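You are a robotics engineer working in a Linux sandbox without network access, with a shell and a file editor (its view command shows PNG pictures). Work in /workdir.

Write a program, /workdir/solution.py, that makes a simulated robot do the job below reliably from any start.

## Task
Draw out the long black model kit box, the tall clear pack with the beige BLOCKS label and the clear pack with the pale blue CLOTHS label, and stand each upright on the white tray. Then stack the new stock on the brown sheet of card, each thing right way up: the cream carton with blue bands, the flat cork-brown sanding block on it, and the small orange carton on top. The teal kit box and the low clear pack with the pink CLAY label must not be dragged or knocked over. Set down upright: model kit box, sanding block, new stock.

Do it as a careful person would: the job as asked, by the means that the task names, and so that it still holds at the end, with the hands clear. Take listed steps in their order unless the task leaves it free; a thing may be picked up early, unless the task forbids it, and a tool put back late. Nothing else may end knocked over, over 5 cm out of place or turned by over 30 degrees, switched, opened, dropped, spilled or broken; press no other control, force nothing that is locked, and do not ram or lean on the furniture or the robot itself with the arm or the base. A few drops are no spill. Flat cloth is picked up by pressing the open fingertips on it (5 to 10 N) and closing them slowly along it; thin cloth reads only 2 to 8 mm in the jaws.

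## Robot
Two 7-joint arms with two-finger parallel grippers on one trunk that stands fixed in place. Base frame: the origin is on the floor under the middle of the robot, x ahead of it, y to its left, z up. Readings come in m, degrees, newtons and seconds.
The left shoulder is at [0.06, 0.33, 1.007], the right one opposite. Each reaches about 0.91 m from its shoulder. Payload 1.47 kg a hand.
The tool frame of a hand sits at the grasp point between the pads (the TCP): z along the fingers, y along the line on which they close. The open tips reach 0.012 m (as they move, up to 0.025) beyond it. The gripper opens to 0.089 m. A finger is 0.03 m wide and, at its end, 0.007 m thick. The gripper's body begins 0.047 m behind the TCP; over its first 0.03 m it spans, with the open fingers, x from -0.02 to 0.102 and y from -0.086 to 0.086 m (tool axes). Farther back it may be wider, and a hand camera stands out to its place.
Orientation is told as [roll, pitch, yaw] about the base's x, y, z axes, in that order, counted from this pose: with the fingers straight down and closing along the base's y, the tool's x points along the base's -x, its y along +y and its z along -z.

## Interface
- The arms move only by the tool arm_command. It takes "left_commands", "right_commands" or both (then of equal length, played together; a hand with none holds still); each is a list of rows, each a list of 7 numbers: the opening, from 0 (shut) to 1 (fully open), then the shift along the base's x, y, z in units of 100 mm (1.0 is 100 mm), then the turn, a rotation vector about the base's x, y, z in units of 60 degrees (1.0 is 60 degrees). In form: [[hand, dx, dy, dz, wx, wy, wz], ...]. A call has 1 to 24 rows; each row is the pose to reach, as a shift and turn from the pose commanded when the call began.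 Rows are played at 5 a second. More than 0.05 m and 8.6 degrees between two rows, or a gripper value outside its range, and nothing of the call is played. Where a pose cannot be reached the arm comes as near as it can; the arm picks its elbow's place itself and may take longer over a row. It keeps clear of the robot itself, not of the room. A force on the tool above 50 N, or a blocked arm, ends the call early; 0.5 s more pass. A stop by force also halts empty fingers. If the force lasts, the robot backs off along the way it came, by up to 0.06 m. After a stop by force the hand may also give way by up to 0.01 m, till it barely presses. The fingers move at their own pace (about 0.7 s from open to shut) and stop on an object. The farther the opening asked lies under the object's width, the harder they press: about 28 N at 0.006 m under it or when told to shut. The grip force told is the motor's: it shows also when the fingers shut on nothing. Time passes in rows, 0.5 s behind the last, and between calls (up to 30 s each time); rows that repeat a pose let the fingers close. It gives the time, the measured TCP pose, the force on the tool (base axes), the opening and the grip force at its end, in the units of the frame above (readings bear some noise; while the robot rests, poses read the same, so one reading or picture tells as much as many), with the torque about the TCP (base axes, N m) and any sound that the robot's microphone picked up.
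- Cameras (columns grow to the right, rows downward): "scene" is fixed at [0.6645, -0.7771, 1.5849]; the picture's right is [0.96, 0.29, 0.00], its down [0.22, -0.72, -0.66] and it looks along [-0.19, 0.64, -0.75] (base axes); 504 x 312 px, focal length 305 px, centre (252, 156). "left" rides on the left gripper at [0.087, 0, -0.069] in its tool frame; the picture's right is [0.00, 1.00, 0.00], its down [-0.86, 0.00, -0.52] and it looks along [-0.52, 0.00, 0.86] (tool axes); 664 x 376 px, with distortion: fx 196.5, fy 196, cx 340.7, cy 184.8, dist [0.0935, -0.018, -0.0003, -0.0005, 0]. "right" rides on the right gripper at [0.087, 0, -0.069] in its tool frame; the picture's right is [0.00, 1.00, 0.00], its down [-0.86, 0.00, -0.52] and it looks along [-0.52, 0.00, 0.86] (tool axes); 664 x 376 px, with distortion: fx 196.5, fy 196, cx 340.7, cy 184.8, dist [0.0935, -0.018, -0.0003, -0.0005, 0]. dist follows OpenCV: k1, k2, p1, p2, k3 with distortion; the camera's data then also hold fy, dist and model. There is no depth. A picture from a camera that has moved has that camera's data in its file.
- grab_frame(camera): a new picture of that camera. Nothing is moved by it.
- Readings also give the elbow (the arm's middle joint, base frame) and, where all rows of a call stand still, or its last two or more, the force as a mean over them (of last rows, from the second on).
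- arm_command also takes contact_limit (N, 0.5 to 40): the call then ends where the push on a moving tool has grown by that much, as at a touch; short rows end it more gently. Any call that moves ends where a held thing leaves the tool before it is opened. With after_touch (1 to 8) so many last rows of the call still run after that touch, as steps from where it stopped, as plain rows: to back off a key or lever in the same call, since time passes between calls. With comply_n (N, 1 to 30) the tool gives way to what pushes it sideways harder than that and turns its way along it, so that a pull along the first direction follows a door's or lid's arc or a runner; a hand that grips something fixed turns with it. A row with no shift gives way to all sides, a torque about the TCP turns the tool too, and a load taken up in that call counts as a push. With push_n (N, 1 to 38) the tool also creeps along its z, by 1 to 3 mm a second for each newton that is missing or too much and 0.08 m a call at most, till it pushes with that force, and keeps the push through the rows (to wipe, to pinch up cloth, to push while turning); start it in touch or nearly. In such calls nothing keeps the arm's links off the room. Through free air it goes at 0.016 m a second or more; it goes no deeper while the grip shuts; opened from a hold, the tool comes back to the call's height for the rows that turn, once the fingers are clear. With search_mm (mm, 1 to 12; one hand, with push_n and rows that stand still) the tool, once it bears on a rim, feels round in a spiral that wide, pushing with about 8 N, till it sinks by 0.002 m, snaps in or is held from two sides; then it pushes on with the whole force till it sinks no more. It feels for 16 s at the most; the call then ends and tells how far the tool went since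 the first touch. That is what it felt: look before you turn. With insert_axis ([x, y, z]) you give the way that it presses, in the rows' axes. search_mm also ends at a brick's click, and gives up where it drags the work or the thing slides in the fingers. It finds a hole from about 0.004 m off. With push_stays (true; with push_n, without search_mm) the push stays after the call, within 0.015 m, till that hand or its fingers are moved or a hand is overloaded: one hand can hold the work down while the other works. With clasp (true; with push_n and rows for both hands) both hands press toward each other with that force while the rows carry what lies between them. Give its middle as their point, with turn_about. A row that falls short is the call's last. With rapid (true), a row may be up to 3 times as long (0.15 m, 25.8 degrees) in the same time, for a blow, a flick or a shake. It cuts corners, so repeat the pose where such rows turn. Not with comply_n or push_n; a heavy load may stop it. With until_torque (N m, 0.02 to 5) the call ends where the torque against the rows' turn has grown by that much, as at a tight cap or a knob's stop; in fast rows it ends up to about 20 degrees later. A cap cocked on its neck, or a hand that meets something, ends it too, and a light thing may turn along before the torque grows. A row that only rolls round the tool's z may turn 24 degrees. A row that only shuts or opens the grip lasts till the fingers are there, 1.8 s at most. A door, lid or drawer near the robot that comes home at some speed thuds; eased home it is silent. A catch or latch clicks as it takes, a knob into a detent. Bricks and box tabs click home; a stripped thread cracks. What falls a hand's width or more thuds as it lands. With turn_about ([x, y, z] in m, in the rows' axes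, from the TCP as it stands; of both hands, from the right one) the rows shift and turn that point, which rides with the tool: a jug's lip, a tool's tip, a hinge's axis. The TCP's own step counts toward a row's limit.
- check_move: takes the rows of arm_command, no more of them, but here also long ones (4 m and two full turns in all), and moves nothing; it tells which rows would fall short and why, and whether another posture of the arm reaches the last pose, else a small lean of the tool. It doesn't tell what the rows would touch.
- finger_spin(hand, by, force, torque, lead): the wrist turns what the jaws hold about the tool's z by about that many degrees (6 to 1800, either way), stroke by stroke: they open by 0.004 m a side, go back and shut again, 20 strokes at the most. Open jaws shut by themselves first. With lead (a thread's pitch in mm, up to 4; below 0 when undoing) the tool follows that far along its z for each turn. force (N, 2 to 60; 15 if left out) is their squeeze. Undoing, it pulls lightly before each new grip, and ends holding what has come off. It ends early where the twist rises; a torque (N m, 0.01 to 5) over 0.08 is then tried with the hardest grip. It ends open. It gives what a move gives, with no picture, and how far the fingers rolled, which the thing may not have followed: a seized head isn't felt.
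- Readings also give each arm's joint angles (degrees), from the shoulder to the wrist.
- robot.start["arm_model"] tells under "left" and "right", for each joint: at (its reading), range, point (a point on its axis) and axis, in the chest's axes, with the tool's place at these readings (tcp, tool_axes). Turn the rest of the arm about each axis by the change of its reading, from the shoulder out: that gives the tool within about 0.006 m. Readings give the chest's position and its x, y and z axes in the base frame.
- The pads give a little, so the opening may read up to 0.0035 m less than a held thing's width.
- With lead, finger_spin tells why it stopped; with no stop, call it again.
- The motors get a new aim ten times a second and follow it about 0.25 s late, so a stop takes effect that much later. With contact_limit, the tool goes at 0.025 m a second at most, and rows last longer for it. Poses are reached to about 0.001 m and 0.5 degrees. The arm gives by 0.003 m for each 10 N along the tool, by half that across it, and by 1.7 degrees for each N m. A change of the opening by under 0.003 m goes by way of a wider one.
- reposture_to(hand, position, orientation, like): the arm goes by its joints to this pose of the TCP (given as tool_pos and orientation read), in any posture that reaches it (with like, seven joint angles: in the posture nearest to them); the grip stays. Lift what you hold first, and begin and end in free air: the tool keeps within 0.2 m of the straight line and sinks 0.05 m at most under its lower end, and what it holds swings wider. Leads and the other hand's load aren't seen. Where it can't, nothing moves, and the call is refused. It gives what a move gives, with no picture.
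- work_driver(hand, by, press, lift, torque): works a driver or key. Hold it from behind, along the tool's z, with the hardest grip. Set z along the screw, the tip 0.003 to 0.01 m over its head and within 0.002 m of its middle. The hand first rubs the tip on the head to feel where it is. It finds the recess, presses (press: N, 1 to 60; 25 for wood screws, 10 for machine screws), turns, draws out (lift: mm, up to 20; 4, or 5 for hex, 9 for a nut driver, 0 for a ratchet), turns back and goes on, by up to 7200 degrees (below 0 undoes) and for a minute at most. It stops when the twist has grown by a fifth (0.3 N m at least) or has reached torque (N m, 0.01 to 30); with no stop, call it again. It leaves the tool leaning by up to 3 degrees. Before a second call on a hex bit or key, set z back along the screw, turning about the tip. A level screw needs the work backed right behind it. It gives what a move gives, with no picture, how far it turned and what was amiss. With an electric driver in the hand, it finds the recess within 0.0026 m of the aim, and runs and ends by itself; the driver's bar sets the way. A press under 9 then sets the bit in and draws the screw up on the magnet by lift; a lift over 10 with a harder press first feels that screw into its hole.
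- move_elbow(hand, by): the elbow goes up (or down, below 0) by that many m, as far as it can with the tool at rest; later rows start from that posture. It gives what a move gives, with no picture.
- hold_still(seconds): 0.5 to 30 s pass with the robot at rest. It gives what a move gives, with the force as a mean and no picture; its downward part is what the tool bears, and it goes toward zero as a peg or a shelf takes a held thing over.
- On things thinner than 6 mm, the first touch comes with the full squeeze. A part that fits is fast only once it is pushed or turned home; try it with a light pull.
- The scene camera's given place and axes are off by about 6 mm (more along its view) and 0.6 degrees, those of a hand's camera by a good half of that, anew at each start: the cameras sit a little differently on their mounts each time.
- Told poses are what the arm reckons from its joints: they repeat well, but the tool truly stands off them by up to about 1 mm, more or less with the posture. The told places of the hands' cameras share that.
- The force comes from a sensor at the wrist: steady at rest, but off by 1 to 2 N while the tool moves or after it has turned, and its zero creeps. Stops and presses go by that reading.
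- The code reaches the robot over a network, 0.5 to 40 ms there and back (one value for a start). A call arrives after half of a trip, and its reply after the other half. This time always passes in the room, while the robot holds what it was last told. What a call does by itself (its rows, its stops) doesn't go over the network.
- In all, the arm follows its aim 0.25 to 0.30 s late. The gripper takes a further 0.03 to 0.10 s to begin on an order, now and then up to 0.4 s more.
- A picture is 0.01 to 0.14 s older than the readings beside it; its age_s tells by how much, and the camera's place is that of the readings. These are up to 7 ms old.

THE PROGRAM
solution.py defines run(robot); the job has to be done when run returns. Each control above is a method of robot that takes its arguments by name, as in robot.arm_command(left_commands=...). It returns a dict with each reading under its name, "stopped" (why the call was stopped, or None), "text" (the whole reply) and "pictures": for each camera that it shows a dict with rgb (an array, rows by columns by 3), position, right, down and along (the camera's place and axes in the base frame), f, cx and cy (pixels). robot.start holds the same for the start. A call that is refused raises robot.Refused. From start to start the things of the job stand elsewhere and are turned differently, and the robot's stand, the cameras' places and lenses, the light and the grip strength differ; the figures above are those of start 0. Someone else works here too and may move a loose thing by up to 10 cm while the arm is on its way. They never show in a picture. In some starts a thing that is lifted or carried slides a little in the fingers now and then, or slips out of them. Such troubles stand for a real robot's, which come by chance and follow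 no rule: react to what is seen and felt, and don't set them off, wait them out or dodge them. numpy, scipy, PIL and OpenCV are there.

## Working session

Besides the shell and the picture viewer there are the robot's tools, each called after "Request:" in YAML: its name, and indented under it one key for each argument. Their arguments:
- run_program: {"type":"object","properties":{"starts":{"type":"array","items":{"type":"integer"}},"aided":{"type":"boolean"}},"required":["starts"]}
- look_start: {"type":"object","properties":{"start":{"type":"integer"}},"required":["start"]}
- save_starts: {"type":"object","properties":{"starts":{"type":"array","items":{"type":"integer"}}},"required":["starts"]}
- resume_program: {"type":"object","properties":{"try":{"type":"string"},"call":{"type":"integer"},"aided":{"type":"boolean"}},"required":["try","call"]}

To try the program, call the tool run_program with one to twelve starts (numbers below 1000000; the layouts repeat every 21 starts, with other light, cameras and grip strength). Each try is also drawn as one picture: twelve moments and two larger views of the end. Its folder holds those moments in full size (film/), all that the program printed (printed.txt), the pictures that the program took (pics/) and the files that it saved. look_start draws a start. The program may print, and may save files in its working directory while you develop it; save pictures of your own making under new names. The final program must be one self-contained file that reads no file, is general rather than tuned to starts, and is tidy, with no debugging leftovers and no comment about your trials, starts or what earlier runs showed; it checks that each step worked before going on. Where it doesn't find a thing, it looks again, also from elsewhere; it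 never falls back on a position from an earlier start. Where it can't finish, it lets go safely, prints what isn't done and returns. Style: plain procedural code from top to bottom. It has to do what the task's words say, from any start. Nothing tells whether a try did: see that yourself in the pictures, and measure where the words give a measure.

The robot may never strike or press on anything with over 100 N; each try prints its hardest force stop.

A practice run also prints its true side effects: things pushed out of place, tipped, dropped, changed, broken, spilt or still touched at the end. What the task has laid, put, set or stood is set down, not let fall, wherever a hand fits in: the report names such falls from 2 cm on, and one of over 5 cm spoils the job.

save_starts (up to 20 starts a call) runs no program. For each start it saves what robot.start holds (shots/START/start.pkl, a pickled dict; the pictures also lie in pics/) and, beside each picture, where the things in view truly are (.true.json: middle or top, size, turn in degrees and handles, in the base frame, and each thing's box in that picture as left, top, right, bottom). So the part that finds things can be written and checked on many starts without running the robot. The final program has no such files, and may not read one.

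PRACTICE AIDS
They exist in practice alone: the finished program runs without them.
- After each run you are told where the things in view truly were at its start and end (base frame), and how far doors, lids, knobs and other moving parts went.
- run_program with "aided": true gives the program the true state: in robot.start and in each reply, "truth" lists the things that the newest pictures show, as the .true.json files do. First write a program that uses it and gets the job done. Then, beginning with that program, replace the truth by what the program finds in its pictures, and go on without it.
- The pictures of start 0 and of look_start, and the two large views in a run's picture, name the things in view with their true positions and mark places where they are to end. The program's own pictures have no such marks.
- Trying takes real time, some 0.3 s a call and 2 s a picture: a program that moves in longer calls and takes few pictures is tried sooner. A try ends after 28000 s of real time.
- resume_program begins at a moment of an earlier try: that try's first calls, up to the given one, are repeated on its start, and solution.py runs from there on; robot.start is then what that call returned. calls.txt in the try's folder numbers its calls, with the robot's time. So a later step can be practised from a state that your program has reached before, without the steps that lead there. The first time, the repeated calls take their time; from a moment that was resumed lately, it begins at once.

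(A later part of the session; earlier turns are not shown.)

```bash
cd /workdir && cat dev/p1_head.py && sed -n 1,420p dev/p3_motion.py
```

```text
"""Clear three things from the card onto the tray, then stack the new stock on the card.

Every thing is a box of known size. The hand cameras find and measure the boxes by their edges
and colours, a model of the hand chooses grips that keep clear of the neighbours, and each step
is checked by sight or touch before the next one begins. Lengths are in m, angles in degrees.
"""
import itertools

import cv2
import numpy as np
from scipy.optimize import least_squares
from scipy.spatial.transform import Rotation

BENCH = 0.8
SIZE = {
    "black": (0.3, 0.076, 0.176),
    "teal": (0.3, 0.084, 0.181),
    "blocks": (0.08, 0.055, 0.11),
    "cloths": (0.1, 0.06, 0.08),
    "clay": (0.115, 0.05, 0.04),
    "cream": (0.115, 0.07, 0.076),
    "cork": (0.11, 0.062, 0.03),
    "orange": (0.085, 0.057, 0.045),
    "tray": (0.33, 0.235, 0.013),
    "card": (0.275, 0.31, 0.004),
}
TITLE = {
    "black": "the black kit box", "teal": "the teal kit box", "blocks": "the BLOCKS pack",
    "cloths": "the CLOTHS pack", "clay": "the CLAY pack", "cream": "the cream carton",
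    "cork": "the sanding block", "orange": "the orange carton", "tray": "the tray", "card": "the card",
}
FLAT = ("tray", "card")
KITS = ("black", "teal")
PACKS = ("blocks", "cloths", "clay")
BANDED = ("cream", "orange")
ROUNDING = {"blocks": 0.004, "cloths": 0.004, "clay": 0.004, "cork": 0.004, "orange": 0.002}
FILM = 0.001  # how far a pack's wrapping stands out
SHEET = 0.004  # thickness of the card and of the tray's floor
RIM = 0.004  # width of the tray's rim

# The steps in their order, as what each thing is to stand on, and its place from the middle of that.
SUPPORT = {"black": "tray", "blocks": "tray", "cloths": "tray", "cream": "card", "cork": "cream", "orange": "cork"}
SPOT = {"black": (0.0, -0.065), "blocks": (0.07, 0.06), "cloths": (-0.07, 0.06), "cream": (-0.035, -0.035)}
PATIENCE = 12  # moves spent on one step at the most

# How far a box may be off when it is fitted: along three axes, then about them.
LEVEL = (0.01, 0.01, 0, 0, 0, 10)
ASKEW = (0.01, 0.01, 0.005, 8, 8, 10)
SIDEWAYS = (0, 0.002, 0, 0, 0, 0.5)
CLOSE = (0.003, 0.003, 0.001, 0, 0, 2)
FINE = (0.004, 0.003, 0.002, 0.0015)  # how far edges are sought in each round of a close fit
FAINT = 0.025  # the contrast of an edge that counts half
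SURE = 0.55  # agreement with the pictures above which a thing counts as seen
DOUBTFUL = 0.4  # and below which it counts as not there

# Poses for the first look over the bench, as x, y, z, azimuth and lean, and the y about which each thing is
# sought first.
LOOKOUTS = {
    "left": ((0.45, 0.38, 1.15, -90, 15), (0.5, 0.25, 1.12, 0, 20),
             (0.5, 0.48, 1.12, 0, 20), (0.55, 0.38, 1.12, 90, 5)),
    "right": ((0.5, -0.25, 1.15, 90, 15), (0.5, -0.02, 1.18, 0, 20),
              (0.5, -0.3, 1.12, 0, 20), (0.55, -0.15, 1.12, -90, 5)),
}
ZONE = {"teal": 0.05, "black": 0.05, "blocks": -0.1, "cloths": -0.1, "clay": -0.1,
        "cream": 0.4, "cork": 0.4, "orange": 0.4, "tray": -0.3, "card": 0.0}

SHOULDER = {"left": np.array([0.06, 0.33, 1.007]), "right": np.array([0.06, -0.33, 1.007])}
PARK = {"left": [0.38, 0.42, 1.13], "right": [0.35, -0.5, 1.13]}
USUAL_JOINTS = [0, -25, 0, 115, 0, 90, 0]  # elbow up and wrist unwound
FREE_HEIGHT = 1.06  # an empty hand passes over everything at this height
LOW_ELBOW = 1.19  # under this height the forearm comes near the tall boxes
REACH = 0.625  # from the shoulder to the wrist
TWIST = 135  # how far the hand is turned to either side at the most
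FULL_GAP = 0.089
WIDEST = 0.081  # the widest thing that the fingers go round
SLIDE_GAP = 0.045  # the opening for sliding a thing with the fingertips
DEEPEST = 0.053  # how far the fingertips go down a thing's sides at the most
SWING = 0.03  # how much lower a small thing's corner comes if it swings in the fingers
STEEP = (0, 10, -10, 20, -20)  # leans of the hand for carrying a thing
SLANTED = (45, -45, 35, -35, 55, -55)  # and for turning it over

UP = np.array([0.0, 0.0, 1.0])
CORNERS = np.array(list(itertools.product((-0.5, 0.5), repeat=3)))
POSTURES = (np.eye(3), np.array([[1, 0, 0], [0, 0, -1], [0, 1, 0]]), np.array([[0, 0, 1], [0, 1, 0], [-1, 0, 0]]))

reading = {}  # the robot's newest readings
opening = {}  # by hand: the gap that the fingers are told to keep
mount = {}  # by hand: how far its camera sits off the given place and axes
load = {}  # by hand: the held box, in the tool frame
world = {}  # by name: the box, with its middle p and axes R
pattern = {}  # by name: the print on the thing's top
set_down = set()  # things that have been set down in their places
fallen = set()  # things that may lie on any face
snagged = {}  # by name: the box as it lay when the fingers met something on their way round it
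doubts = []  # what has been looked into since the last grip


# ---------------------------------------------------------------- geometry

def turn(axis, degrees):
    return Rotation.from_euler(axis, degrees, degrees=True).as_matrix()


def spin(vector):
    return cv2.Rodrigues(np.asarray(vector, float))[0]


def make_box(name, middle, axes, size=None):
    return {"name": name, "p": np.array(middle, float), "R": axes,
            "size": np.array(SIZE[name] if size is None else size)}


def corners(box):
    return box["p"] + (CORNERS * box["size"]) @ box["R"].T


def top(box):
    return corners(box)[:, 2].max()


def bottom(box):
    return corners(box)[:, 2].min()


def upright(box):
    return box["R"][2, 2] > 0.9


def tilted(box):
    return np.abs(box["R"][2]).max() < 0.97


def levelled(R):
    """The nearest axes of which one is exactly vertical."""
    up = max(np.r_[R.T, -R.T], key=lambda axis: axis[2])
    return Rotation.from_quat(np.r_[np.cross(up, UP), 1 + up[2]]).as_matrix() @ R


def solids(but=None):
    return [box for name, box in world.items() if name != but and name not in FLAT]


def separation(a, b):
    """The gap between two boxes; below zero where they overlap."""
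    axes = np.r_[a["R"].T, b["R"].T]
    extent = np.abs(axes @ a["R"]) @ a["size"] / 2 + np.abs(axes @ b["R"]) @ b["size"] / 2
    return np.max(np.abs(axes @ (a["p"] - b["p"])) - extent)


def room(parts, R, places, boxes):
    """For each place of the tool, the least gap between these parts of it and the boxes."""
    least = np.ones(len(places))
    tool_axes = np.c_[R, R @ turn("x", 45)]
    for box in boxes:
        axes = np.c_[box["R"], tool_axes]
        spans, shift = (corners(box) @ axes)[..., None], axes.T @ places.T
        for part in parts:
            own = (part @ R.T @ axes)[..., None]
            gaps = np.maximum(own.min(0) - spans.max(0) + shift, spans.min(0) - own.max(0) - shift)
            least = np.minimum(least, gaps.max(0))
    return least


def tip_reach(gap):
    """How far the fingertips stand beyond the TCP at this opening."""
    return np.interp(gap, (0.03, 0.053, 0.071, 0.089), (0.025, 0.022, 0.018, 0.012))


def hand_parts(gap):
    """The hand as convex parts, each given by its corners in the tool frame."""
    gaps = (0.0, 0.053, 0.071, 0.089)
    knuckle_y = np.interp(gap, gaps, (0.052, 0.076, 0.082, 0.087))
    knuckle_z = np.interp(gap, gaps, (-0.035, -0.05, -0.06, -0.072))
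    pad, tip = gap / 2, tip_reach(gap)
    finger = [(pad, tip), (pad + 0.007, tip), (pad + 0.007, tip - 0.042), (pad, tip - 0.042)]
    rib = [(pad + 0.007, tip - 0.01), (pad + 0.015, tip - 0.01), (pad + 0.015, tip - 0.042)]
    link = [(pad, tip - 0.042), (pad + 0.018, tip - 0.042), (knuckle_y, knuckle_z + 0.008),
            (knuckle_y, knuckle_z - 0.005), (0.025, -0.08)]
    parts = [np.array([(x, side * y, z) for x in (-half, half) for y, z in outline])
             for outline, half in ((finger, 0.016), (rib, 0.008), (link, 0.012)) for side in (-1, 1)]
    blocks = (((-0.024, 0.03), (-0.052, 0.052), (-0.15, -0.047)),
              ((-0.059, -0.03), (-0.018, 0.018), (-0.118, -0.079)),
              ((0.073, 0.11), (-0.018, 0.018), (-0.097, -0.063)),
              ((-0.042, 0.042), (-0.045, 0.045), (-0.28, -0.15)))
    return parts + [np.array(list(itertools.product(*spans))) for spans in blocks]



# ---------------------------------------------------------------- moving the hands

def pose(hand):
    return np.array(reading[hand + "_tool_pos"]), turn("xyz", reading[hand + "_orientation"]) @ np.diag([-1, 1, -1])


def facing(azimuth, lean=0.0):
    """Fingers down with the camera's side toward the azimuth, then swung that way by lean."""
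    return turn("z", azimuth) @ np.diag([1, -1, -1]) @ turn("y", lean)


def outward(hand, p):
    x, y, _ = (p - SHOULDER[hand]).T
    return np.degrees(np.arctan2(y, x))


def twist(hand, p, R):
    """How far the hand is turned from having its camera away from the shoulder. About half a turn
    is counted the way that the wrist is wound at present."""
    least = -150 if reading[hand + "_joint angles"][6] * SHOULDER[hand][1] > 0 else -210
    return (np.degrees(np.arctan2(R[0, 1], -R[1, 1])) - outward(hand, p) - least) % 360 + least


def stretch(hand, p, R):
    """The distance from the shoulder to the wrist with the tool at this pose."""
    x, y, z = ((p - SHOULDER[hand]) @ R).T
    return np.hypot(np.hypot(x, y) - 0.076, z - 0.247)


def reachable(hand, p, R):
    """Whether the hand can work at this pose and lift from it."""
    return (stretch(hand, p + 0.07 * UP, R) < REACH) & (np.abs(twist(hand, p, R)) < TWIST)


def within_reach(hand, p, R):
    """The orientation R, leaning outward as much as the arm needs to reach p."""
    axis = turn("z", outward(hand, p) - 90)[:, 0]
    for lean in np.radians(np.arange(0, 46, 3)):
        leaning = spin(lean * axis) @ R
        if stretch(hand, p, leaning) < REACH:
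            break
    return leaning


def between(hand, start, goal, step):
    """Poses from start to goal in steps that a row allows, turning the way that the wrist can."""
    headings = [outward(hand, p) + twist(hand, p, R) for p, R in (start, goal)]
    tilts = [Rotation.from_matrix(facing(heading).T @ R).as_rotvec()
             for heading, (_, R) in zip(headings, (start, goal))]
    angle = abs(headings[1] - headings[0]) + np.degrees(np.linalg.norm(tilts[1] - tilts[0]))
    count = int(max(np.linalg.norm(goal[0] - start[0]) / step, angle / 7.5)) + 2
    path = zip(np.linspace(start[0], goal[0], count), np.linspace(*headings, count), np.linspace(*tilts, count))
    return [(p, facing(heading) @ spin(tilt)) for p, heading, tilt in path][1:]


def carried(hand, p, R):
    """Where the held thing is with the tool at this pose."""
    return dict(load[hand], p=p + R @ load[hand]["p"], R=R @ load[hand]["R"])


def seen_from(box, p, R):
    """The box in the frame that stands at this pose."""
    return dict(box, p=(box["p"] - p) @ R, R=R.T @ box["R"])


def width_along(box, way):
    return box["size"][np.argmax(np.abs(way @ box["R"]))]


def holds(hand, width):
    return reading[hand + "_finger_force"] > 3 and -0.007 < reading[hand + "_finger_gap"] - width < 0.004


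def play(robot, hand, p, R, step, **options):
    """Go straight to the pose and tell what stopped the hand on its way, if anything did."""
    for _ in range(8):
        here, axes = pose(hand)
        path = between(hand, (here, axes), (p, R), step)
        rows = [np.r_[opening[hand] / FULL_GAP, (q - here) * 10,
                      Rotation.from_matrix(Q @ axes.T).as_rotvec(degrees=True) / 60].tolist() for q, Q in path[:23]]
        reading.update(robot.arm_command(**{hand + "_commands": rows + rows[-1:]}, **options))
        if hand in load and not holds(hand, width_along(load[hand], np.eye(3)[1])):
            lost = load.pop(hand)
            opening[hand] = lost["gap"]
            fallen.add(lost["name"])
            raise RuntimeError(f"{TITLE[lost['name']]} slipped out of the fingers")
        if reading["stopped"] or len(path) == len(rows):
            break
    return reading["stopped"]


def move(robot, hand, p, R, step=None, slack=0.005):
    """Go to the pose through free air, and make sure that the hand got there. An empty arm that
    gets stuck above the things is brought back to its usual posture."""
    for _ in range(2):
        stopped = play(robot, hand, p, R, step or (0.025 if hand in load else 0.04))
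        if stopped:
            raise RuntimeError(stopped)
        if np.linalg.norm(pose(hand)[0] - p) < slack:
            return
        if np.linalg.norm(reading[hand + "_ft_force"]) > 15:
            raise RuntimeError(f"the {hand} hand met something")
    if hand not in load and pose(hand)[0][2] > FREE_HEIGHT - 0.005:
        reading.update(robot.reposture_to(hand=hand, position=PARK[hand], orientation=[0, 0, 180], like=USUAL_JOINTS))
    raise RuntimeError(f"the {hand} hand fell short of its goal")


def feel_to(robot, hand, p, R, force):
    """Go slowly to the pose and tell whether the hand met something before it got there."""
    return play(robot, hand, p, R, 0.004, contact_limit=force) is not None


def set_gap(robot, hand, gap):
    opening[hand] = float(np.clip(gap, 0, FULL_GAP))
    reading.update(robot.arm_command(**{hand + "_commands": [[opening[hand] / FULL_GAP, 0, 0, 0, 0, 0, 0]]}))


def rise(robot, hand, height):
    """Go straight up; the hand leans for reach only once it has to."""
    p, R = pose(hand)
    places = [p + UP * lift for lift in np.arange(height - p[2], 0.005, -0.01)]
    straight = [place for place in places if stretch(hand, place, R) < REACH + 0.01]
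    if straight:
        move(robot, hand, straight[0], R)
    if len(straight) < len(places):
        move(robot, hand, places[0], within_reach(hand, places[0], R))


def travel(robot, hand, p, R, height=FREE_HEIGHT, slack=0.005):
    """Go up to the height, across, and down to the pose with the elbow kept high."""
    rise(robot, hand, height)
    above = np.r_[p[:2], max(height, p[2])]
    move(robot, hand, above, within_reach(hand, above, R), slack=slack)
    if reading[hand + "_elbow"][2] < LOW_ELBOW:
        reading.update(robot.move_elbow(hand=hand, by=0.08))
    if p[2] < height:
        move(robot, hand, p, within_reach(hand, p, R))


def park(robot, hand):
    if np.linalg.norm(pose(hand)[0] - PARK[hand]) > 0.02:
        travel(robot, hand, np.array(PARK[hand]), facing(0))


def other_hand(hand):
    return "left" if hand == "right" else "right"


# ---------------------------------------------------------------- keeping track of the things

def look(robot, hand):
    picture = robot.grab_frame(camera=hand)["pictures"][hand]
    view = make_view(hand, picture, *pose(hand), reading[hand + "_finger_gap"])
    if hand in load:
        view["held"] = [dict(carried(hand, *pose(hand)), size=load[hand]["size"] + 0.008)]
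    return view


def look_from(robot, hand, lookouts):
    """A view from each lookout, raised by as much as a held thing hangs down."""
    hang = pose(hand)[0][2] - bottom(carried(hand, *pose(hand))) if hand in load else 0.0
    views = []
    for x, y, z, azimuth, lean in lookouts:
        travel(robot, hand, np.array([x, y, z + hang]), facing(azimuth, lean), FREE_HEIGHT + hang, slack=0.1)
        views.append(look(robot, hand))
    return views


def look_around(robot, hand, spot):
    """Views of the spot from either side and from above."""
    azimuth = np.clip(outward(hand, spot), -25, 25)
    lookouts = []
    for back, aside, swing in ((0.08, 0.15, -20), (0.05, 0.0, 0), (0.08, -0.15, 20)):
        x, y, _ = spot + turn("z", azimuth) @ (-back, aside, 0) - SHOULDER[hand]
        distance = np.hypot(x, y)
        x, y = SHOULDER[hand][:2] + np.array([x, y]) * np.clip(distance, 0.3, 0.66) / distance
        lookouts.append((x, y, FREE_HEIGHT + 0.01, azimuth + swing, 18))
    return look_from(robot, hand, lookouts)


def posture(box):
    """The axes of the box as it lies, with its turn about the vertical left out."""
    return POSTURES[2 - np.argmax(np.abs(box["R"][2]))]


def shows(views, box):
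    areas = [area for view in views for _, area in face_colours(view, box, solids(box["name"])).values()]
    return sum(areas) > 900


def sought_near(name, views):
    """The thing as the views show it: at its known place, unless they clearly show it nearby."""
    box, others = world[name], solids(name)
    here = measured(box, views, others)
    if here["score"] > 0.8:
        return here
    rival = best_of(sightings(name, posture(box), bottom(box), box["p"], (0.12, 0.12), views, others, 3), views, others)
    return rival if rival and rival["score"] > max(SURE, here["score"] + 0.1) else here


def convincing(box):
    return box["score"] > (DOUBTFUL if box["name"] in KITS + FLAT else SURE)


def apart(a, b):
    """How far the corners of one box lie from those of the other at the most."""
    return np.linalg.norm(corners(a)[:, None] - corners(b), axis=-1).min(1).max()


def has_moved(box, tolerance=0.008):
    return apart(box, world[box["name"]]) > tolerance + 0.008 * (box["name"] in KITS + FLAT)


def doubt(name, problem, times=1):
    """Break off to look again, unless a good look has just laid this many such doubts to rest."""
    if doubts.count((name, problem)) < times:
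        doubts.append((name, problem))
        raise RuntimeError(f"{TITLE[name]} {problem}")


def confirm(name, view):
    """Make sure that the view shows the thing, and those around it, where they are known to be."""
    for box in [world[name]] + solids(name):
        if separation(box, world[name]) < 0.06 and shows([view], box):
            seen = sought_near(box["name"], [view])
            if seen["score"] > SURE and has_moved(seen, 0.008 if box["name"] == name else 0.016):
                doubt(box["name"], "is not where it was", 3)
            if seen["score"] < DOUBTFUL and box["name"] == name and name not in FLAT:
                doubt(name, "is not seen clearly")


def search(name, views, middle, half, anyhow):
    """The likeliest place of the thing within half of middle: upright on the bench, or, with
    anyhow, also lying on any face, askew, and on top of or leaning on another thing."""
    others = solids(name)
    grounds = [(BENCH + (name not in FLAT) * SHEET / 2, middle, half)]
    postures = POSTURES[:1]
    if anyhow and name not in FLAT:
        postures = POSTURES
        grounds += [(top(box), box["p"], np.ptp(corners(box), axis=0)[:2] / 2) for box in others
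                    if name not in KITS and (np.abs(box["p"] - middle)[:2] < np.add(half, 0.1)).all()]
    guesses = [resting(box) for axes, ground in itertools.product(postures, grounds)
               for box in sightings(name, axes, *ground, views, others, 3 if anyhow else 6)]
    best = best_of(guesses, views, others)
    if len(postures) > 1:
        score = best["score"] if best else 0.0
        if score < SURE + 0.15:
            guesses += leanings(name, middle, half, views, others)
        askew = best_of(guesses, views, others, ASKEW)
        if askew and askew["score"] > score + 0.1:
            return askew
    return best


def resting(box):
    """The box, if it is near the bench, at the height of the bench, the card or the tray under it."""
    if box["name"] in FLAT or bottom(box) > BENCH + 0.02 or not all(name in world for name in FLAT):
        return box
    on_sheet = any(overhang(box["p"][None], world[name]) < 0.02 for name in FLAT)
    return dict(box, p=box["p"] + UP * (BENCH + SHEET * on_sheet - bottom(box)))


def overhang(points, support):
    """How far the points stand out over the support's outline; below zero if they are within."""
    return (np.abs((points - support["p"]) @ support["R"]) - support["size"] / 2)[..., :2].max((-2, -1))


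def bears(box):
    """The things that lie on the box."""
    return [upper for upper in solids(box["name"]) if abs(bottom(upper) - top(box)) < 0.008
            and separation(dict(upper, p=upper["p"] - 0.02 * UP), box) < -0.008]


def survey(robot):
    """Look over the whole bench with both hands, learn how their cameras sit, and find the things."""
    views, pairs = {}, {}
    for hand in LOOKOUTS:
        views[hand] = look_from(robot, hand, LOOKOUTS[hand])
        park(robot, hand)
        pairs[hand] = match_spots(views[hand], np.mean(LOOKOUTS[hand], axis=0))
        calibrate(hand, pairs[hand])
    useful = {name: views["left"] * (y >= 0) + views["right"] * (y < 0.2) for name, y in ZONE.items()}
    for name, y in ZONE.items():
        box = search(name, useful[name], np.array([0.55, y, BENCH]), (0.25, 0.33), anyhow=False)
        if box and box["score"] > DOUBTFUL - 0.1:
            world[name] = box
    for _ in range(2):
        for hand in LOOKOUTS:
            boxes = [fit(resting(box), views[hand], solids(name), spans=(0.004, 0.002)) for name, box in world.items()]
            calibrate(hand, pairs[hand], views[hand], boxes)
        for name, box in world.items():
            world[name] = measured(resting(box), useful[name], solids(name))
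    for name in [name for name, box in world.items() if not convincing(box)]:
        del world[name]
    check_tops(views["left"] + views["right"])


def check_tops(views):
    """Remember the print on each thing's top when it is first seen, and tell by it which way a fallen thing lies."""
    for name, box in world.items():
        if not upright(box):
            fallen.add(name)
        if name in pattern and name in fallen:
            world[name] = with_true_top(box, pattern[name], views, solids(name))
        elif name not in pattern and name not in fallen and name in SUPPORT:
            for seen in top_patterns(box, views, solids(name), 0.009)[:1]:
                pattern[name] = seen


def review(robot, hand, spot):
    """Look at the spot from several sides and bring what is known of the things near it up to date.
    A missing thing is sought first, since it may hide the others."""
    views = look_around(robot, hand, np.array([max(spot[0], 0.45), spot[1], BENCH]))
    find_missing(views, spot, (0.2, 0.2), SURE + 0.15)
    for name, box in sorted(world.items(), key=lambda item: -top(item[1])):
        if overhang(spot[None], box) < 0.15 and shows(views, box):
            seen = sought_near(name, views)
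            if convincing(seen):
                if has_moved(seen) or name not in KITS + FLAT or overhang(spot[None], box) < 0:
                    world[name] = seen
            elif name in SUPPORT and not bears(box):
                del world[name]
    find_missing(views, spot, (0.2, 0.2), SURE)
    check_tops(views)


def missing():
    held = [box["name"] for box in load.values()]
    return [name for name in ZONE if name not in world and name not in held]


def find_missing(views, middle, half, least):
    """Seek the missing things within half of middle, and take those that agree better than least as found."""
    for name in missing():
        box = search(name, views, middle, half, anyhow=True)
        if box and box["score"] > (min(least, SURE) if name in KITS else least):
            world[name] = box


def search_bench(robot):
    """Look for the missing things from other places than the first survey's."""
    views = []
    for hand, y in (("left", 0.5), ("left", 0.2), ("right", -0.08), ("right", -0.38)):
        park(robot, other_hand(hand))
        views += look_around(robot, hand, np.array([0.55, y, BENCH]))
    find_missing(views, np.array([0.55, 0.1, BENCH]), (0.28, 0.7), DOUBTFUL)
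    check_tops(views)


# ---------------------------------------------------------------- choosing grips and places

def ground_under(box):
    return make_box("ground", (*box["p"][:2], bottom(box) - 0.5), np.eye(3), (2, 2, 1))


def turns_left(box):
    """How many quarter turns between the fingers it takes to bring the box upright."""
    up = levelled(box["R"])[:, 2]
    if up[2] > 0.5:
        return 0
    return 1 if up[2] > -0.5 and width_along(box, np.cross(up, UP)) <= WIDEST else 2


def quarter_turn(R):
    """The turn that takes a slanted hand over to slanting the other way."""
    axis = np.cross(UP, R[:, 2])
    return spin(axis / np.linalg.norm(axis) * np.pi / 2)


def way_up(R):
    """The steepest way up along the pads, for each unit of height."""
    way = UP - R[2, 1] * R[:, 1]
    return way / way[2]


def choose_grip(hand, box, others, leans=STEEP):
    """The best grip from above that keeps clear of the others, or None. It is given in the frame
    of the box, so that it follows when the box is measured anew. A slanted grip is for giving the box
    a quarter turn toward being upright."""
    obstacles, shallowest = others + [ground_under(box)], 0.012 if leans == SLANTED else 0.018
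    best, best_score = None, -np.inf
    for axis, side, lean in itertools.product(range(3), (1, -1), leans):
        across, width = side * box["R"][:, axis], box["size"][axis]
        if abs(across[2]) > 0.72 or width > WIDEST:
            continue
        azimuth, roll = np.degrees([np.arctan2(across[0], -across[1]), -np.arcsin(across[2])])
        R = facing(azimuth) @ turn("yx", (lean, roll))
        after = dict(box, R=levelled(quarter_turn(R) @ box["R"] if leans == SLANTED else box["R"]))
        tip, turned = after["R"] @ box["R"].T, abs(twist(hand, box["p"], R))
        useless = leans == SLANTED and turns_left(after) >= turns_left(box)
        if useless or turned > TWIST or max(R[2, 2], (tip @ R)[2, 2]) > -0.5:
            continue
        gap = min(FULL_GAP, width + 0.02)
        sides = np.delete(box["R"].T, axis, 0)
        up = max(np.r_[sides, -sides], key=lambda way: way[2])
        ways, height = np.array([np.cross(across, up), across, -up]), width_along(box, up)
        farthest = max(width_along(box, ways[0]) / 2 - 0.02, 0.002)
        steps = np.array(list(itertools.product(np.linspace(-farthest, farthest, 41),
                                                np.linspace(-1, 1, 3) * ((gap - width) / 2 - 0.0045),
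                                                np.arange(shallowest, min(DEEPEST, height), 0.002))))
        places = box["p"] + up * height / 2 + steps @ ways - tip_reach(width) * R[:, 2]
        parts = hand_parts(gap) + hand_parts(width)[:6]
        clear = np.min([room(parts, R, places, obstacles), room(parts[6:10], R, places, [box]),
                        room(parts, tip @ R, box["p"] + (places - box["p"]) @ tip.T, [ground_under(after)])], axis=0)
        for lift in (0.03, 0.06, 0.1) if abs(roll) > 5 else ():
            clear = np.minimum(clear, room(parts[:10], R, places + lift * way_up(R), obstacles))
        score = np.interp(clear, (0, 0.005, 0.008), (0, 0.1, 0.106)) + np.abs(steps) @ (-0.5, -1.0, 1.0)
        score -= 0.001 * (abs(abs(lean) - leans[0]) + abs(roll)) + 1e-5 * turned + 0.04 * (gap - width < 0.012)
        score[(clear < 0.003) | ~reachable(hand, places, R)] = -np.inf
        if score.max() > best_score:
            pick, best_score = np.argmax(score), score.max()
            easy = tilted(box) or (clear[pick] > 0.005 and abs(steps[pick, 0]) < 0.022)
            best = {"p": places[pick], "R": R, "gap": gap, "width": width, "easy": easy, "after": after}
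    return best and seen_from(best, box["p"], box["R"])


def easily_gripped(hand, box):
    grip = choose_grip(hand, box, solids(box["name"]))
```

```bash
cd /workdir && sed -n 420,829p dev/p3_motion.py
```

```text
    grip = choose_grip(hand, box, solids(box["name"]))
    return grip is not None and grip["easy"]


def grip_pose(box, grip):
    return box["p"] + box["R"] @ grip["p"], box["R"] @ grip["R"]


def choose_slide(hand, box, inward):
    """A pose with the fingertips on top of the box, far enough to the rear that it does not tip, and a
    stroke toward the nearest place where it is easily gripped; None if there is no such place.
    With inward, the stroke has to go toward the robot."""
    others, parts = solids(box["name"]), hand_parts(SLIDE_GAP)
    crest = corners(box)[corners(box)[:, 2] > top(box) - 0.008]
    length = box["R"][:, np.argmax(np.ptp(crest @ box["R"], axis=0))]
    azimuth, across = np.degrees(np.arctan2(length[1], length[0])), np.cross(UP, length)
    height, half = width_along(box, UP), np.ptp(crest @ across) / 2
    rear = max(min(half - 0.013, 1.3 * height - half), 0)
    nearest = min(box["p"][0], corners(world["card"])[:, 0].min() + 0.03)
    angles = sorted(np.arange(0, 360, 22.5), key=lambda angle: abs(angle % 180 - 90))
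    for distance, angle in itertools.product((0.025, 0.04, 0.06, 0.09), angles):
        way = turn("z", azimuth + angle)[:, 0]
        path = [dict(box, p=box["p"] + share * distance * way) for share in (0.3, 0.7, 1.0)]
        if (path[-1]["p"][0] < nearest or (inward and way[0] > -0.5)
                or any(separation(a, b) < 0.003 for a in path for b in others) or not easily_gripped(hand, path[-1])):
            continue
        stroke = way * min(1.4 * distance, 0.04 if height > 0.05 else 0.06)
        sideways = way @ across
        touch = crest.mean(0) + across * (-np.sign(sideways) * rear if abs(sideways) > 0.5 else sideways * half)
        for skew, lean, quarter in itertools.product((0, 15, -15), (0, -8, 8, -16, 16, -24, 24, -32, -40), (90, 270)):
            R = facing(azimuth + quarter + skew, lean)
            p = touch - R @ (-0.015 * np.sign(lean), 0, tip_reach(SLIDE_GAP))
            places = np.linspace(p, p + stroke, 4)
            if (abs(twist(hand, p, R)) < TWIST and stretch(hand, places + 0.03 * UP, R).max() < REACH
                    and room(parts, R, places, others).min() > 0.007):
                return p, R, stroke
    return None


def tool_pose_for(hand, box):
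    """The pose of the tool that brings the held thing to where this box is."""
    R = box["R"] @ load[hand]["R"].T
    return box["p"] - R @ load[hand]["p"], R


def choose_place(hand, name):
    """Where to set the held thing down on its support, with room for the thing and the opening hand."""
    support, others = world[SUPPORT[name]], solids(SUPPORT[name])
    floor, shifts, yaws = top(support), np.zeros((1, 3)), (0, 180)
    if name in SPOT:
        floor, yaws = BENCH + SHEET, (0, 180) if name in KITS else (0, 90, 180, 270)
        shifts = level_grid((0, 0), (0.12, 0.06), 0, 0.002).reshape(-1, 3)
    middle = np.r_[support["p"][:2] + SPOT.get(name, 0), floor + SIZE[name][2] / 2]
    choices = []
    for yaw in yaws:
        box = make_box(name, middle, turn("z", yaw) @ support["R"])
        p, R = tool_pose_for(hand, box)
        clear = room(hand_parts(load[hand]["gap"]) + [corners(load[hand])], R, p + shifts, others)
        if name in SPOT:
            clear = np.minimum(clear, -RIM - overhang(corners(box) + shifts[:, None], support))
        score = 10 * np.minimum(clear, 0.012) - np.linalg.norm(shifts, axis=1) - 0.02 * (yaw % 180 > 0)
        score -= 5 * np.maximum(stretch(hand, p + shifts + 0.13 * UP, R) - REACH, 0)
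        score -= np.interp(abs(twist(hand, p, R)), (0, TWIST, TWIST + 10), (0, 0.001, 1))
        choices.append((score.max(), clear[np.argmax(score)], dict(box, p=middle + shifts[np.argmax(score)])))
    _, clear, box = max(choices, key=lambda choice: choice[0])
    if clear < 0:
        raise RuntimeError(f"there is no room to set {TITLE[name]} down")
    return box


def room_to_regrip(box, shifts):
    """For each shift of the box, the room that the hand would have for carrying it on or turning it."""
    hand = "right" if box["name"] in PACKS + KITS else "left"
    handy = dict(box, p=(box["p"] + SHOULDER[hand]) / 2)
    grip = choose_grip(hand, handy, [], STEEP if upright(box) else SLANTED)
    if grip is None:
        return np.full(len(shifts), -1.0)
    p, R = grip_pose(box, grip)
    clear = room(hand_parts(grip["gap"]), R, p + shifts, solids())
    spare = np.minimum(REACH - stretch(hand, p + shifts + 0.07 * UP, R), clear)
    return np.where(np.abs(twist(hand, p + shifts, R)) < TWIST - 5, spare, -1.0)


def choose_rest(hand, wanted):
    """A free place near where the held thing lay, well away from the wanted things, where it can be gripped again:
    on the card, on the near part of the bench or, for a fallen thing, in the tray. A lying thing is easiest to
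    stand up with its top toward the robot."""
    box, card = load[hand]["after"], world["card"]["p"]
    box = dict(box, p=box["p"] + UP * (BENCH - bottom(box)))
    spots = level_grid(card + (0.02, 0.1, 0), (0.081, 0.4), box["p"][2], 0.01).reshape(-1, 3)
    x, y, _ = (spots - card).T
    shifts, open_ground = spots - box["p"], (y > -0.125) & ((y < 0.1) | (x < 0.06))
    if box["name"] in KITS:
        shifts, open_ground = np.zeros((1, 3)), True
    choices = []
    for yaw in range(-180, 180, 15):
        turned = dict(box, R=turn("z", yaw) @ box["R"])
        p, R = tool_pose_for(hand, turned)
        clear = room(hand_parts(load[hand]["gap"]) + [corners(load[hand])], R, p + shifts, solids())
        score = np.interp(clear, (0, 0.006, 0.015, 0.04), (0, 1, 1.2, 1.3))
        score += np.interp(room_to_regrip(turned, shifts), (-0.01, 0.003, 0.008, 0.015), (0, 0.3, 0.9, 1))
        score += np.interp(room([corners(load[hand])], R, p + shifts, wanted), (0, 0.08), (0, 0.8))
        score -= np.linalg.norm(shifts, axis=1) + 0.0003 * abs(yaw) + 0.25 * turned["R"][0, 2]
        in_tray = (overhang(corners(turned) + shifts[:, None], world["tray"]) < -3 * RIM) & (box["name"] in fallen)
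        score[~((open_ground | in_tray) & (clear > -0.002) & reachable(hand, p + shifts, R))] = -np.inf
        choices.append((score.max(), dict(turned, p=box["p"] + shifts[np.argmax(score)])))
    score, place = max(choices, key=lambda choice: choice[0])
    if score == -np.inf:
        raise RuntimeError(f"there is no room to set {TITLE[box['name']]} aside")
    return resting(place)


def sag(hand):
    """How much lower the held thing may come to hang without leaving the fingers."""
    return DEEPEST + SWING * (load[hand]["name"] not in KITS)


def carrying_height(hand, p, R):
    """The height of the tool at which the held thing, even if it slides down in the fingers, passes
    over all that may be in its way to this pose."""
    here, axes = pose(hand)
    way = [carried(hand, *step) for step in between(hand, (np.r_[here[:2], p[2]], axes), (p, R), 0.02)]
    tops = [top(box) for box in solids()
            if box["name"] not in KITS or any(separation(passing, box) < 0.01 for passing in way[1:-1])]
    return max(max(tops) + sag(hand) + p[2] - min(map(bottom, way)), FREE_HEIGHT - 0.02)


# ---------------------------------------------------------------- handling

def slide_clear(robot, hand, name, p, R, stroke):
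    """Slide the thing, with the fingertips pressed on its top, to where the hand fits round it."""
    opening[hand] = SLIDE_GAP
    travel(robot, hand, p + 0.03 * UP, R)
    confirm(name, look(robot, hand))
    if not feel_to(robot, hand, p - 0.008 * UP, R, 3) or pose(hand)[0][2] > p[2] + 0.008:
        raise RuntimeError(f"the fingertips did not come down on {TITLE[name]}")
    play(robot, hand, pose(hand)[0], R, 0.005, push_n=7)
    play(robot, hand, pose(hand)[0] + stroke, R, 0.005, push_n=7)
    world[name] = make_box(name, world[name]["p"] + 0.7 * stroke, world[name]["R"])
    snagged.pop(name, None)
    review(robot, hand, world[name]["p"])


def spare_neighbours(robot, hand, name, R):
    """Shift the open hand so that the closing fingers take the thing away from a near neighbour, not into it."""
    p = pose(hand)[0]
    places = p + np.outer((0, -0.003, 0.003), R[:, 1])
    parts = hand_parts(opening[hand]) + [corners(seen_from(world[name], p, R))]
    gaps = np.minimum(room(parts, R, places, solids(name)), 0.008)
    if gaps.max() > gaps[0] + 0.0005:
        move(robot, hand, places[np.argmax(gaps)], R)


def grasp(robot, hand, name, grip):
    """Come down round the thing, looking at it from just above and again before the fingers close gently."""
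    p, R = grip_pose(world[name], grip)
    level = facing(outward(hand, p) + twist(hand, p, R))
    opening[hand] = grip["gap"]
    travel(robot, hand, p + way_up(R) * (top(world[name]) + 0.055 - p[2]), R)
    view = look(robot, hand)
    confirm(name, view)
    world[name] = fit(world[name], [view], solids(name), SIDEWAYS, level, FINE)
    p, R = grip_pose(world[name], grip)
    move(robot, hand, p + way_up(R) * (top(world[name]) + 0.035 - p[2]), R)
    if feel_to(robot, hand, p, R, 5) and pose(hand)[0][2] > p[2] + 0.003:
        snagged[name] = world[name]
        raise RuntimeError(f"the fingers met something on their way round {TITLE[name]}")
    if name not in KITS:
        shifts = np.outer(np.linspace(-0.06, 0.06, 21), level[:, 0])
        seen = best_shifted(world[name], shifts, between_fingers(look(robot, hand)), solids(name), CLOSE, level)
        if seen["score"] < 0.3 or has_moved(seen):
            doubt(name, "is not between the fingers", 1 + (seen["score"] > DOUBTFUL))
        spare_neighbours(robot, hand, name, R)
    set_gap(robot, hand, grip["width"] - 0.0015)
    set_gap(robot, hand, 0.0 if name in KITS else grip["width"] - 0.005)
    if not holds(hand, grip["width"]):
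        set_gap(robot, hand, grip["gap"])
        raise RuntimeError(f"the fingers did not close squarely on {TITLE[name]}")
    box = make_box(name, world[name]["p"], world[name]["R"])
    load[hand] = dict(squared(seen_from(box, pose(hand)[0], R)), gap=grip["gap"], before=box, after=grip["after"])
    set_down.discard(name)
    doubts.clear()
    del world[name]


def squared(box):
    """The box, given in the tool frame, as the pads hold it: centred and flat between them."""
    across = max(np.r_[box["R"].T, -box["R"].T], key=lambda axis: axis[1])
    return dict(box, p=box["p"] * (1, 0, 1), R=spin(np.cross(across, (0, 1, 0))) @ box["R"])


def lower(robot, hand, p, R):
    """Lower the held thing till it is borne, which is expected with the tool at this pose. A touch
    that comes early counts only if it comes again."""
    name = load[hand]["name"]
    for _ in range(4):
        before = pose(hand)[0][2]
        if not feel_to(robot, hand, p - 0.014 * UP, R, 6 if name in KITS else 4):
            raise RuntimeError(f"nothing was felt under {TITLE[name]}")
        if pose(hand)[0][2] < p[2] + 0.004 or pose(hand)[0][2] > before - 0.002:
            return


def release(robot, hand, box):
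    """Let go of the held thing, which then stands where this box is, and take the hand up from it."""
    set_gap(robot, hand, load.pop(hand)["gap"])
    world[box["name"]] = dict(box)
    p, R = pose(hand)
    move(robot, hand, np.r_[p[:2], top(box) + 0.055], R, 0.015)


def draw_out(robot, hand, shift):
    """Pull the held thing out along its length, just off the ground, and let it stand there."""
    p, R = pose(hand)
    box = carried(hand, p + shift, R)
    move(robot, hand, p + 0.003 * UP, R)
    move(robot, hand, p + 0.003 * UP + shift, R, 0.008)
    lower(robot, hand, p + shift, R)
    level = turn("z", np.degrees(np.arctan2(box["R"][1, 0], box["R"][0, 0])))
    release(robot, hand, resting(make_box(box["name"], box["p"], level)))
    world[box["name"]] = sought_near(box["name"], [look(robot, hand)])


def draw_away(robot, hand):
    """Take the held thing just off the ground and a little away from what stands next to it."""
    p, R = pose(hand)
    shifts = level_grid((0, 0), (0.02, 0.02), 0.008, 0.002).reshape(-1, 3)
    parts = hand_parts(reading[hand + "_finger_gap"]) + [corners(load[hand])]
    score = 2 * np.minimum(room(parts, R, p + shifts, solids()), 0.02) - np.linalg.norm(shifts[:, :2], axis=1)
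    move(robot, hand, p + shifts[np.argmax(score)], R, 0.008)


def bring_over_card(robot, hand):
    """Lift a box that stands out over the bench's edge till the fingers are above its neighbours, and take it
    in along its length, as far as it can still be lifted straight up. Its inner end is held higher meanwhile,
    so that it would fall toward the bench."""
    p, R = pose(hand)
    box = carried(hand, p, R)
    way = box["R"][:, 0] * (1, 1, 0) * np.sign(box["R"][0, 0])
    distance = world["card"]["p"][0] - 0.04 - box["p"][0]
    if distance < 0.01:
        return
    raised = spin(np.radians(12) * np.cross(way, UP)) @ R
    places = np.linspace(p, p + distance * way, 16) + (DEEPEST + 0.015) * UP
    clear = room(hand_parts(reading[hand + "_finger_gap"]) + [corners(load[hand])], raised, places, solids())
    free = (clear > min(clear[0], 0.002) - 0.002) & (stretch(hand, places + 0.1 * UP, R) < REACH + 0.005)
    inside = places[np.cumprod(free[1:]).sum()]
    for goal in ((places[0], raised), (inside, raised), (inside, R)):
        move(robot, hand, *goal)


def put_down(robot, hand, place, support=None):
    """Carry the held thing to the place, and let go of it once it is felt and seen to stand there."""
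    p, R = tool_pose_for(hand, place)
    if place["name"] in KITS:
        bring_over_card(robot, hand)
    else:
        draw_away(robot, hand)
    height = carrying_height(hand, p, R)
    travel(robot, hand, np.r_[p[:2], height], R, height)
    if support:
        confirm(support, look(robot, hand))
    move(robot, hand, p + sag(hand) * UP, R)
    lower(robot, hand, p, R)
    early = pose(hand)[0][2] > p[2] + 0.012
    if support and (early or support not in FLAT):
        view = look(robot, hand)
        standing, hanging = (best_shifted(box, [0], between_fingers(view), [], CLOSE, np.eye(3))["score"]
                             for box in (place, carried(hand, *pose(hand))))
        if early and hanging > standing:
            doubt(support, "seems to have something lying on it")
        if support not in FLAT:
            seen = best_shifted(world[support], [0], view, solids(support) + [place], CLOSE, np.eye(3))
            if seen["score"] < DOUBTFUL:
                doubt(support, "is not seen under the hand")
    release(robot, hand, place)


def take(robot, hand, name):
    """Grip the thing for carrying or turning, or, if it is hemmed in, only bring it to where it can be gripped.
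    Tell whether the hand could get at it."""
    box, others = world[name], solids(name)
    blocked = name in snagged and not has_moved(snagged[name])
    slanted = choose_grip(hand, box, others, SLANTED)
    grip = slanted or choose_grip(hand, box, others)
    hemmed_in = blocked or not (slanted or (grip and grip["easy"]))
    slide = choose_slide(hand, box, blocked) if hemmed_in and name not in KITS else None
    if slide:
        slide_clear(robot, hand, name, *slide)
    elif grip:
        grasp(robot, hand, name, grip)
        off_middle = grip["p"][0]
        if abs(off_middle) > 0.06 and name in KITS:
            length = carried(hand, *pose(hand))["R"][:, 0] * (1, 1, 0)
            draw_out(robot, hand, length * (off_middle - 0.03 * np.sign(off_middle)))
    return bool(slide or grip)


def deliver(robot, hand, name):
    put_down(robot, hand, choose_place(hand, name), SUPPORT[name])
    set_down.add(name)
    fallen.discard(name)
    confirm(name, look(robot, hand))


def set_aside(robot, hand, wanted=()):
    place = choose_rest(hand, wanted)
    put_down(robot, hand, place)
    review(robot, hand, place["p"])


def put_back(robot, hand):
    put_down(robot, hand, load[hand]["before"])


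# ---------------------------------------------------------------- the job

def in_place(name):
    """Whether the thing has been set down and, as last seen, stands upright and well within its support."""
    if name not in set_down or name not in world or SUPPORT[name] not in world:
        return False
    box, support = world[name], world[SUPPORT[name]]
    if name in SPOT:
        borne = overhang(corners(box), support) < 0.003 and bottom(box) < BENCH + 0.015
    else:
        borne = np.linalg.norm((box["p"] - support["p"])[:2]) < 0.015 and abs(bottom(box) - top(support)) < 0.008
    return borne and upright(box)


def hand_for(name):
    return "left" if name not in PACKS + KITS and world[name]["p"][1] > world["card"]["p"][1] - 0.1 else "right"


def things_to_take(hand, name):
    """What the hand may take, in this order, to get on with the thing: the uppermost of what lies on it, or
    else the loose things next to that. These come first if they alone keep it from being turned upright."""
    while bears(world[name]):
        name = bears(world[name])[0]["name"]
    box, others = world[name], solids(name)
    gaps = {other["name"]: separation(other, box) for other in others}
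    loose = [other for other in sorted(gaps, key=gaps.get)
             if gaps[other] < 0.06 and other in SUPPORT and other not in KITS and not in_place(other)]
    fixed = [other for other in others if other["name"] not in loose]
    hindered = choose_grip(hand, box, fixed, SLANTED) and not choose_grip(hand, box, others, SLANTED)
    return loose + [name] if hindered else [name] + loose


def advance(robot, hand, name):
    """Work toward having the thing in its place. What lies on it or keeps the hand from it is set
    aside first, and if it has fallen over it is stood up again."""
    if not load:
        park(robot, other_hand(hand))
        if not any(take(robot, hand, thing) for thing in things_to_take(hand, name)):
            raise RuntimeError(f"the hand cannot get at {TITLE[name]}")
    if load and load[hand]["name"] == name and upright(load[hand]["before"]) and not missing():
        deliver(robot, hand, name)
    elif load:
        set_aside(robot, hand, [world[name]] if name in world else [])


def work(robot):
    """Do the first step that is not done, again and again, till a last look finds all of them done."""
    tries = dict.fromkeys(SUPPORT, 0)
    hand, name, spot, inspected = "right", None, None, False
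    for _ in range(len(SUPPORT) * PATIENCE):
        try:
            if not world:
                survey(robot)
            elif spot is not None:
                review(robot, hand, spot)
            spot = None
            if missing() and not load:
                search_bench(robot)
                if missing():
                    print("Not found:", ", ".join(TITLE[name] for name in missing()))
                    return
            name = next((name for name in SUPPORT if not in_place(name)), None)
            if name is None and not inspected:
                hand = "right"
                park(robot, "left")
                review(robot, hand, (world["cream"]["p"] + world["black"]["p"]) / 2)
                inspected = True
            elif name is None or tries[name] == PATIENCE:
                return
            else:
                tries[name] += 1
                hand, inspected = hand if load else hand_for(name), False
                advance(robot, hand, name)
        except (RuntimeError, robot.Refused) as trouble:
            print("Looking again:", trouble)
            if spot is None:
                spot = world[name]["p"] if name in world else pose(hand)[0]


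def run(robot):
    """Do the job, leave the hands empty and clear, and tell what is not done."""
    for record in (reading, world, pattern, load, set_down, fallen, snagged, doubts):
        record.clear()
    reading.update(robot.start)
    for hand in SHOULDER:
        opening[hand], mount[hand] = FULL_GAP, np.zeros(6)
    work(robot)
    for step, hand in itertools.product((set_aside, put_back, park), SHOULDER):
        try:
            if hand in load or step is park:
                step(robot, hand)
        except (RuntimeError, robot.Refused) as trouble:
            print("While clearing the hands:", trouble)
    undone = [f"{TITLE[name]} on {TITLE[SUPPORT[name]]}" for name in SUPPORT if not in_place(name)]
    print("Not done: " + "; ".join(undone) if undone else "The job is done.")
```

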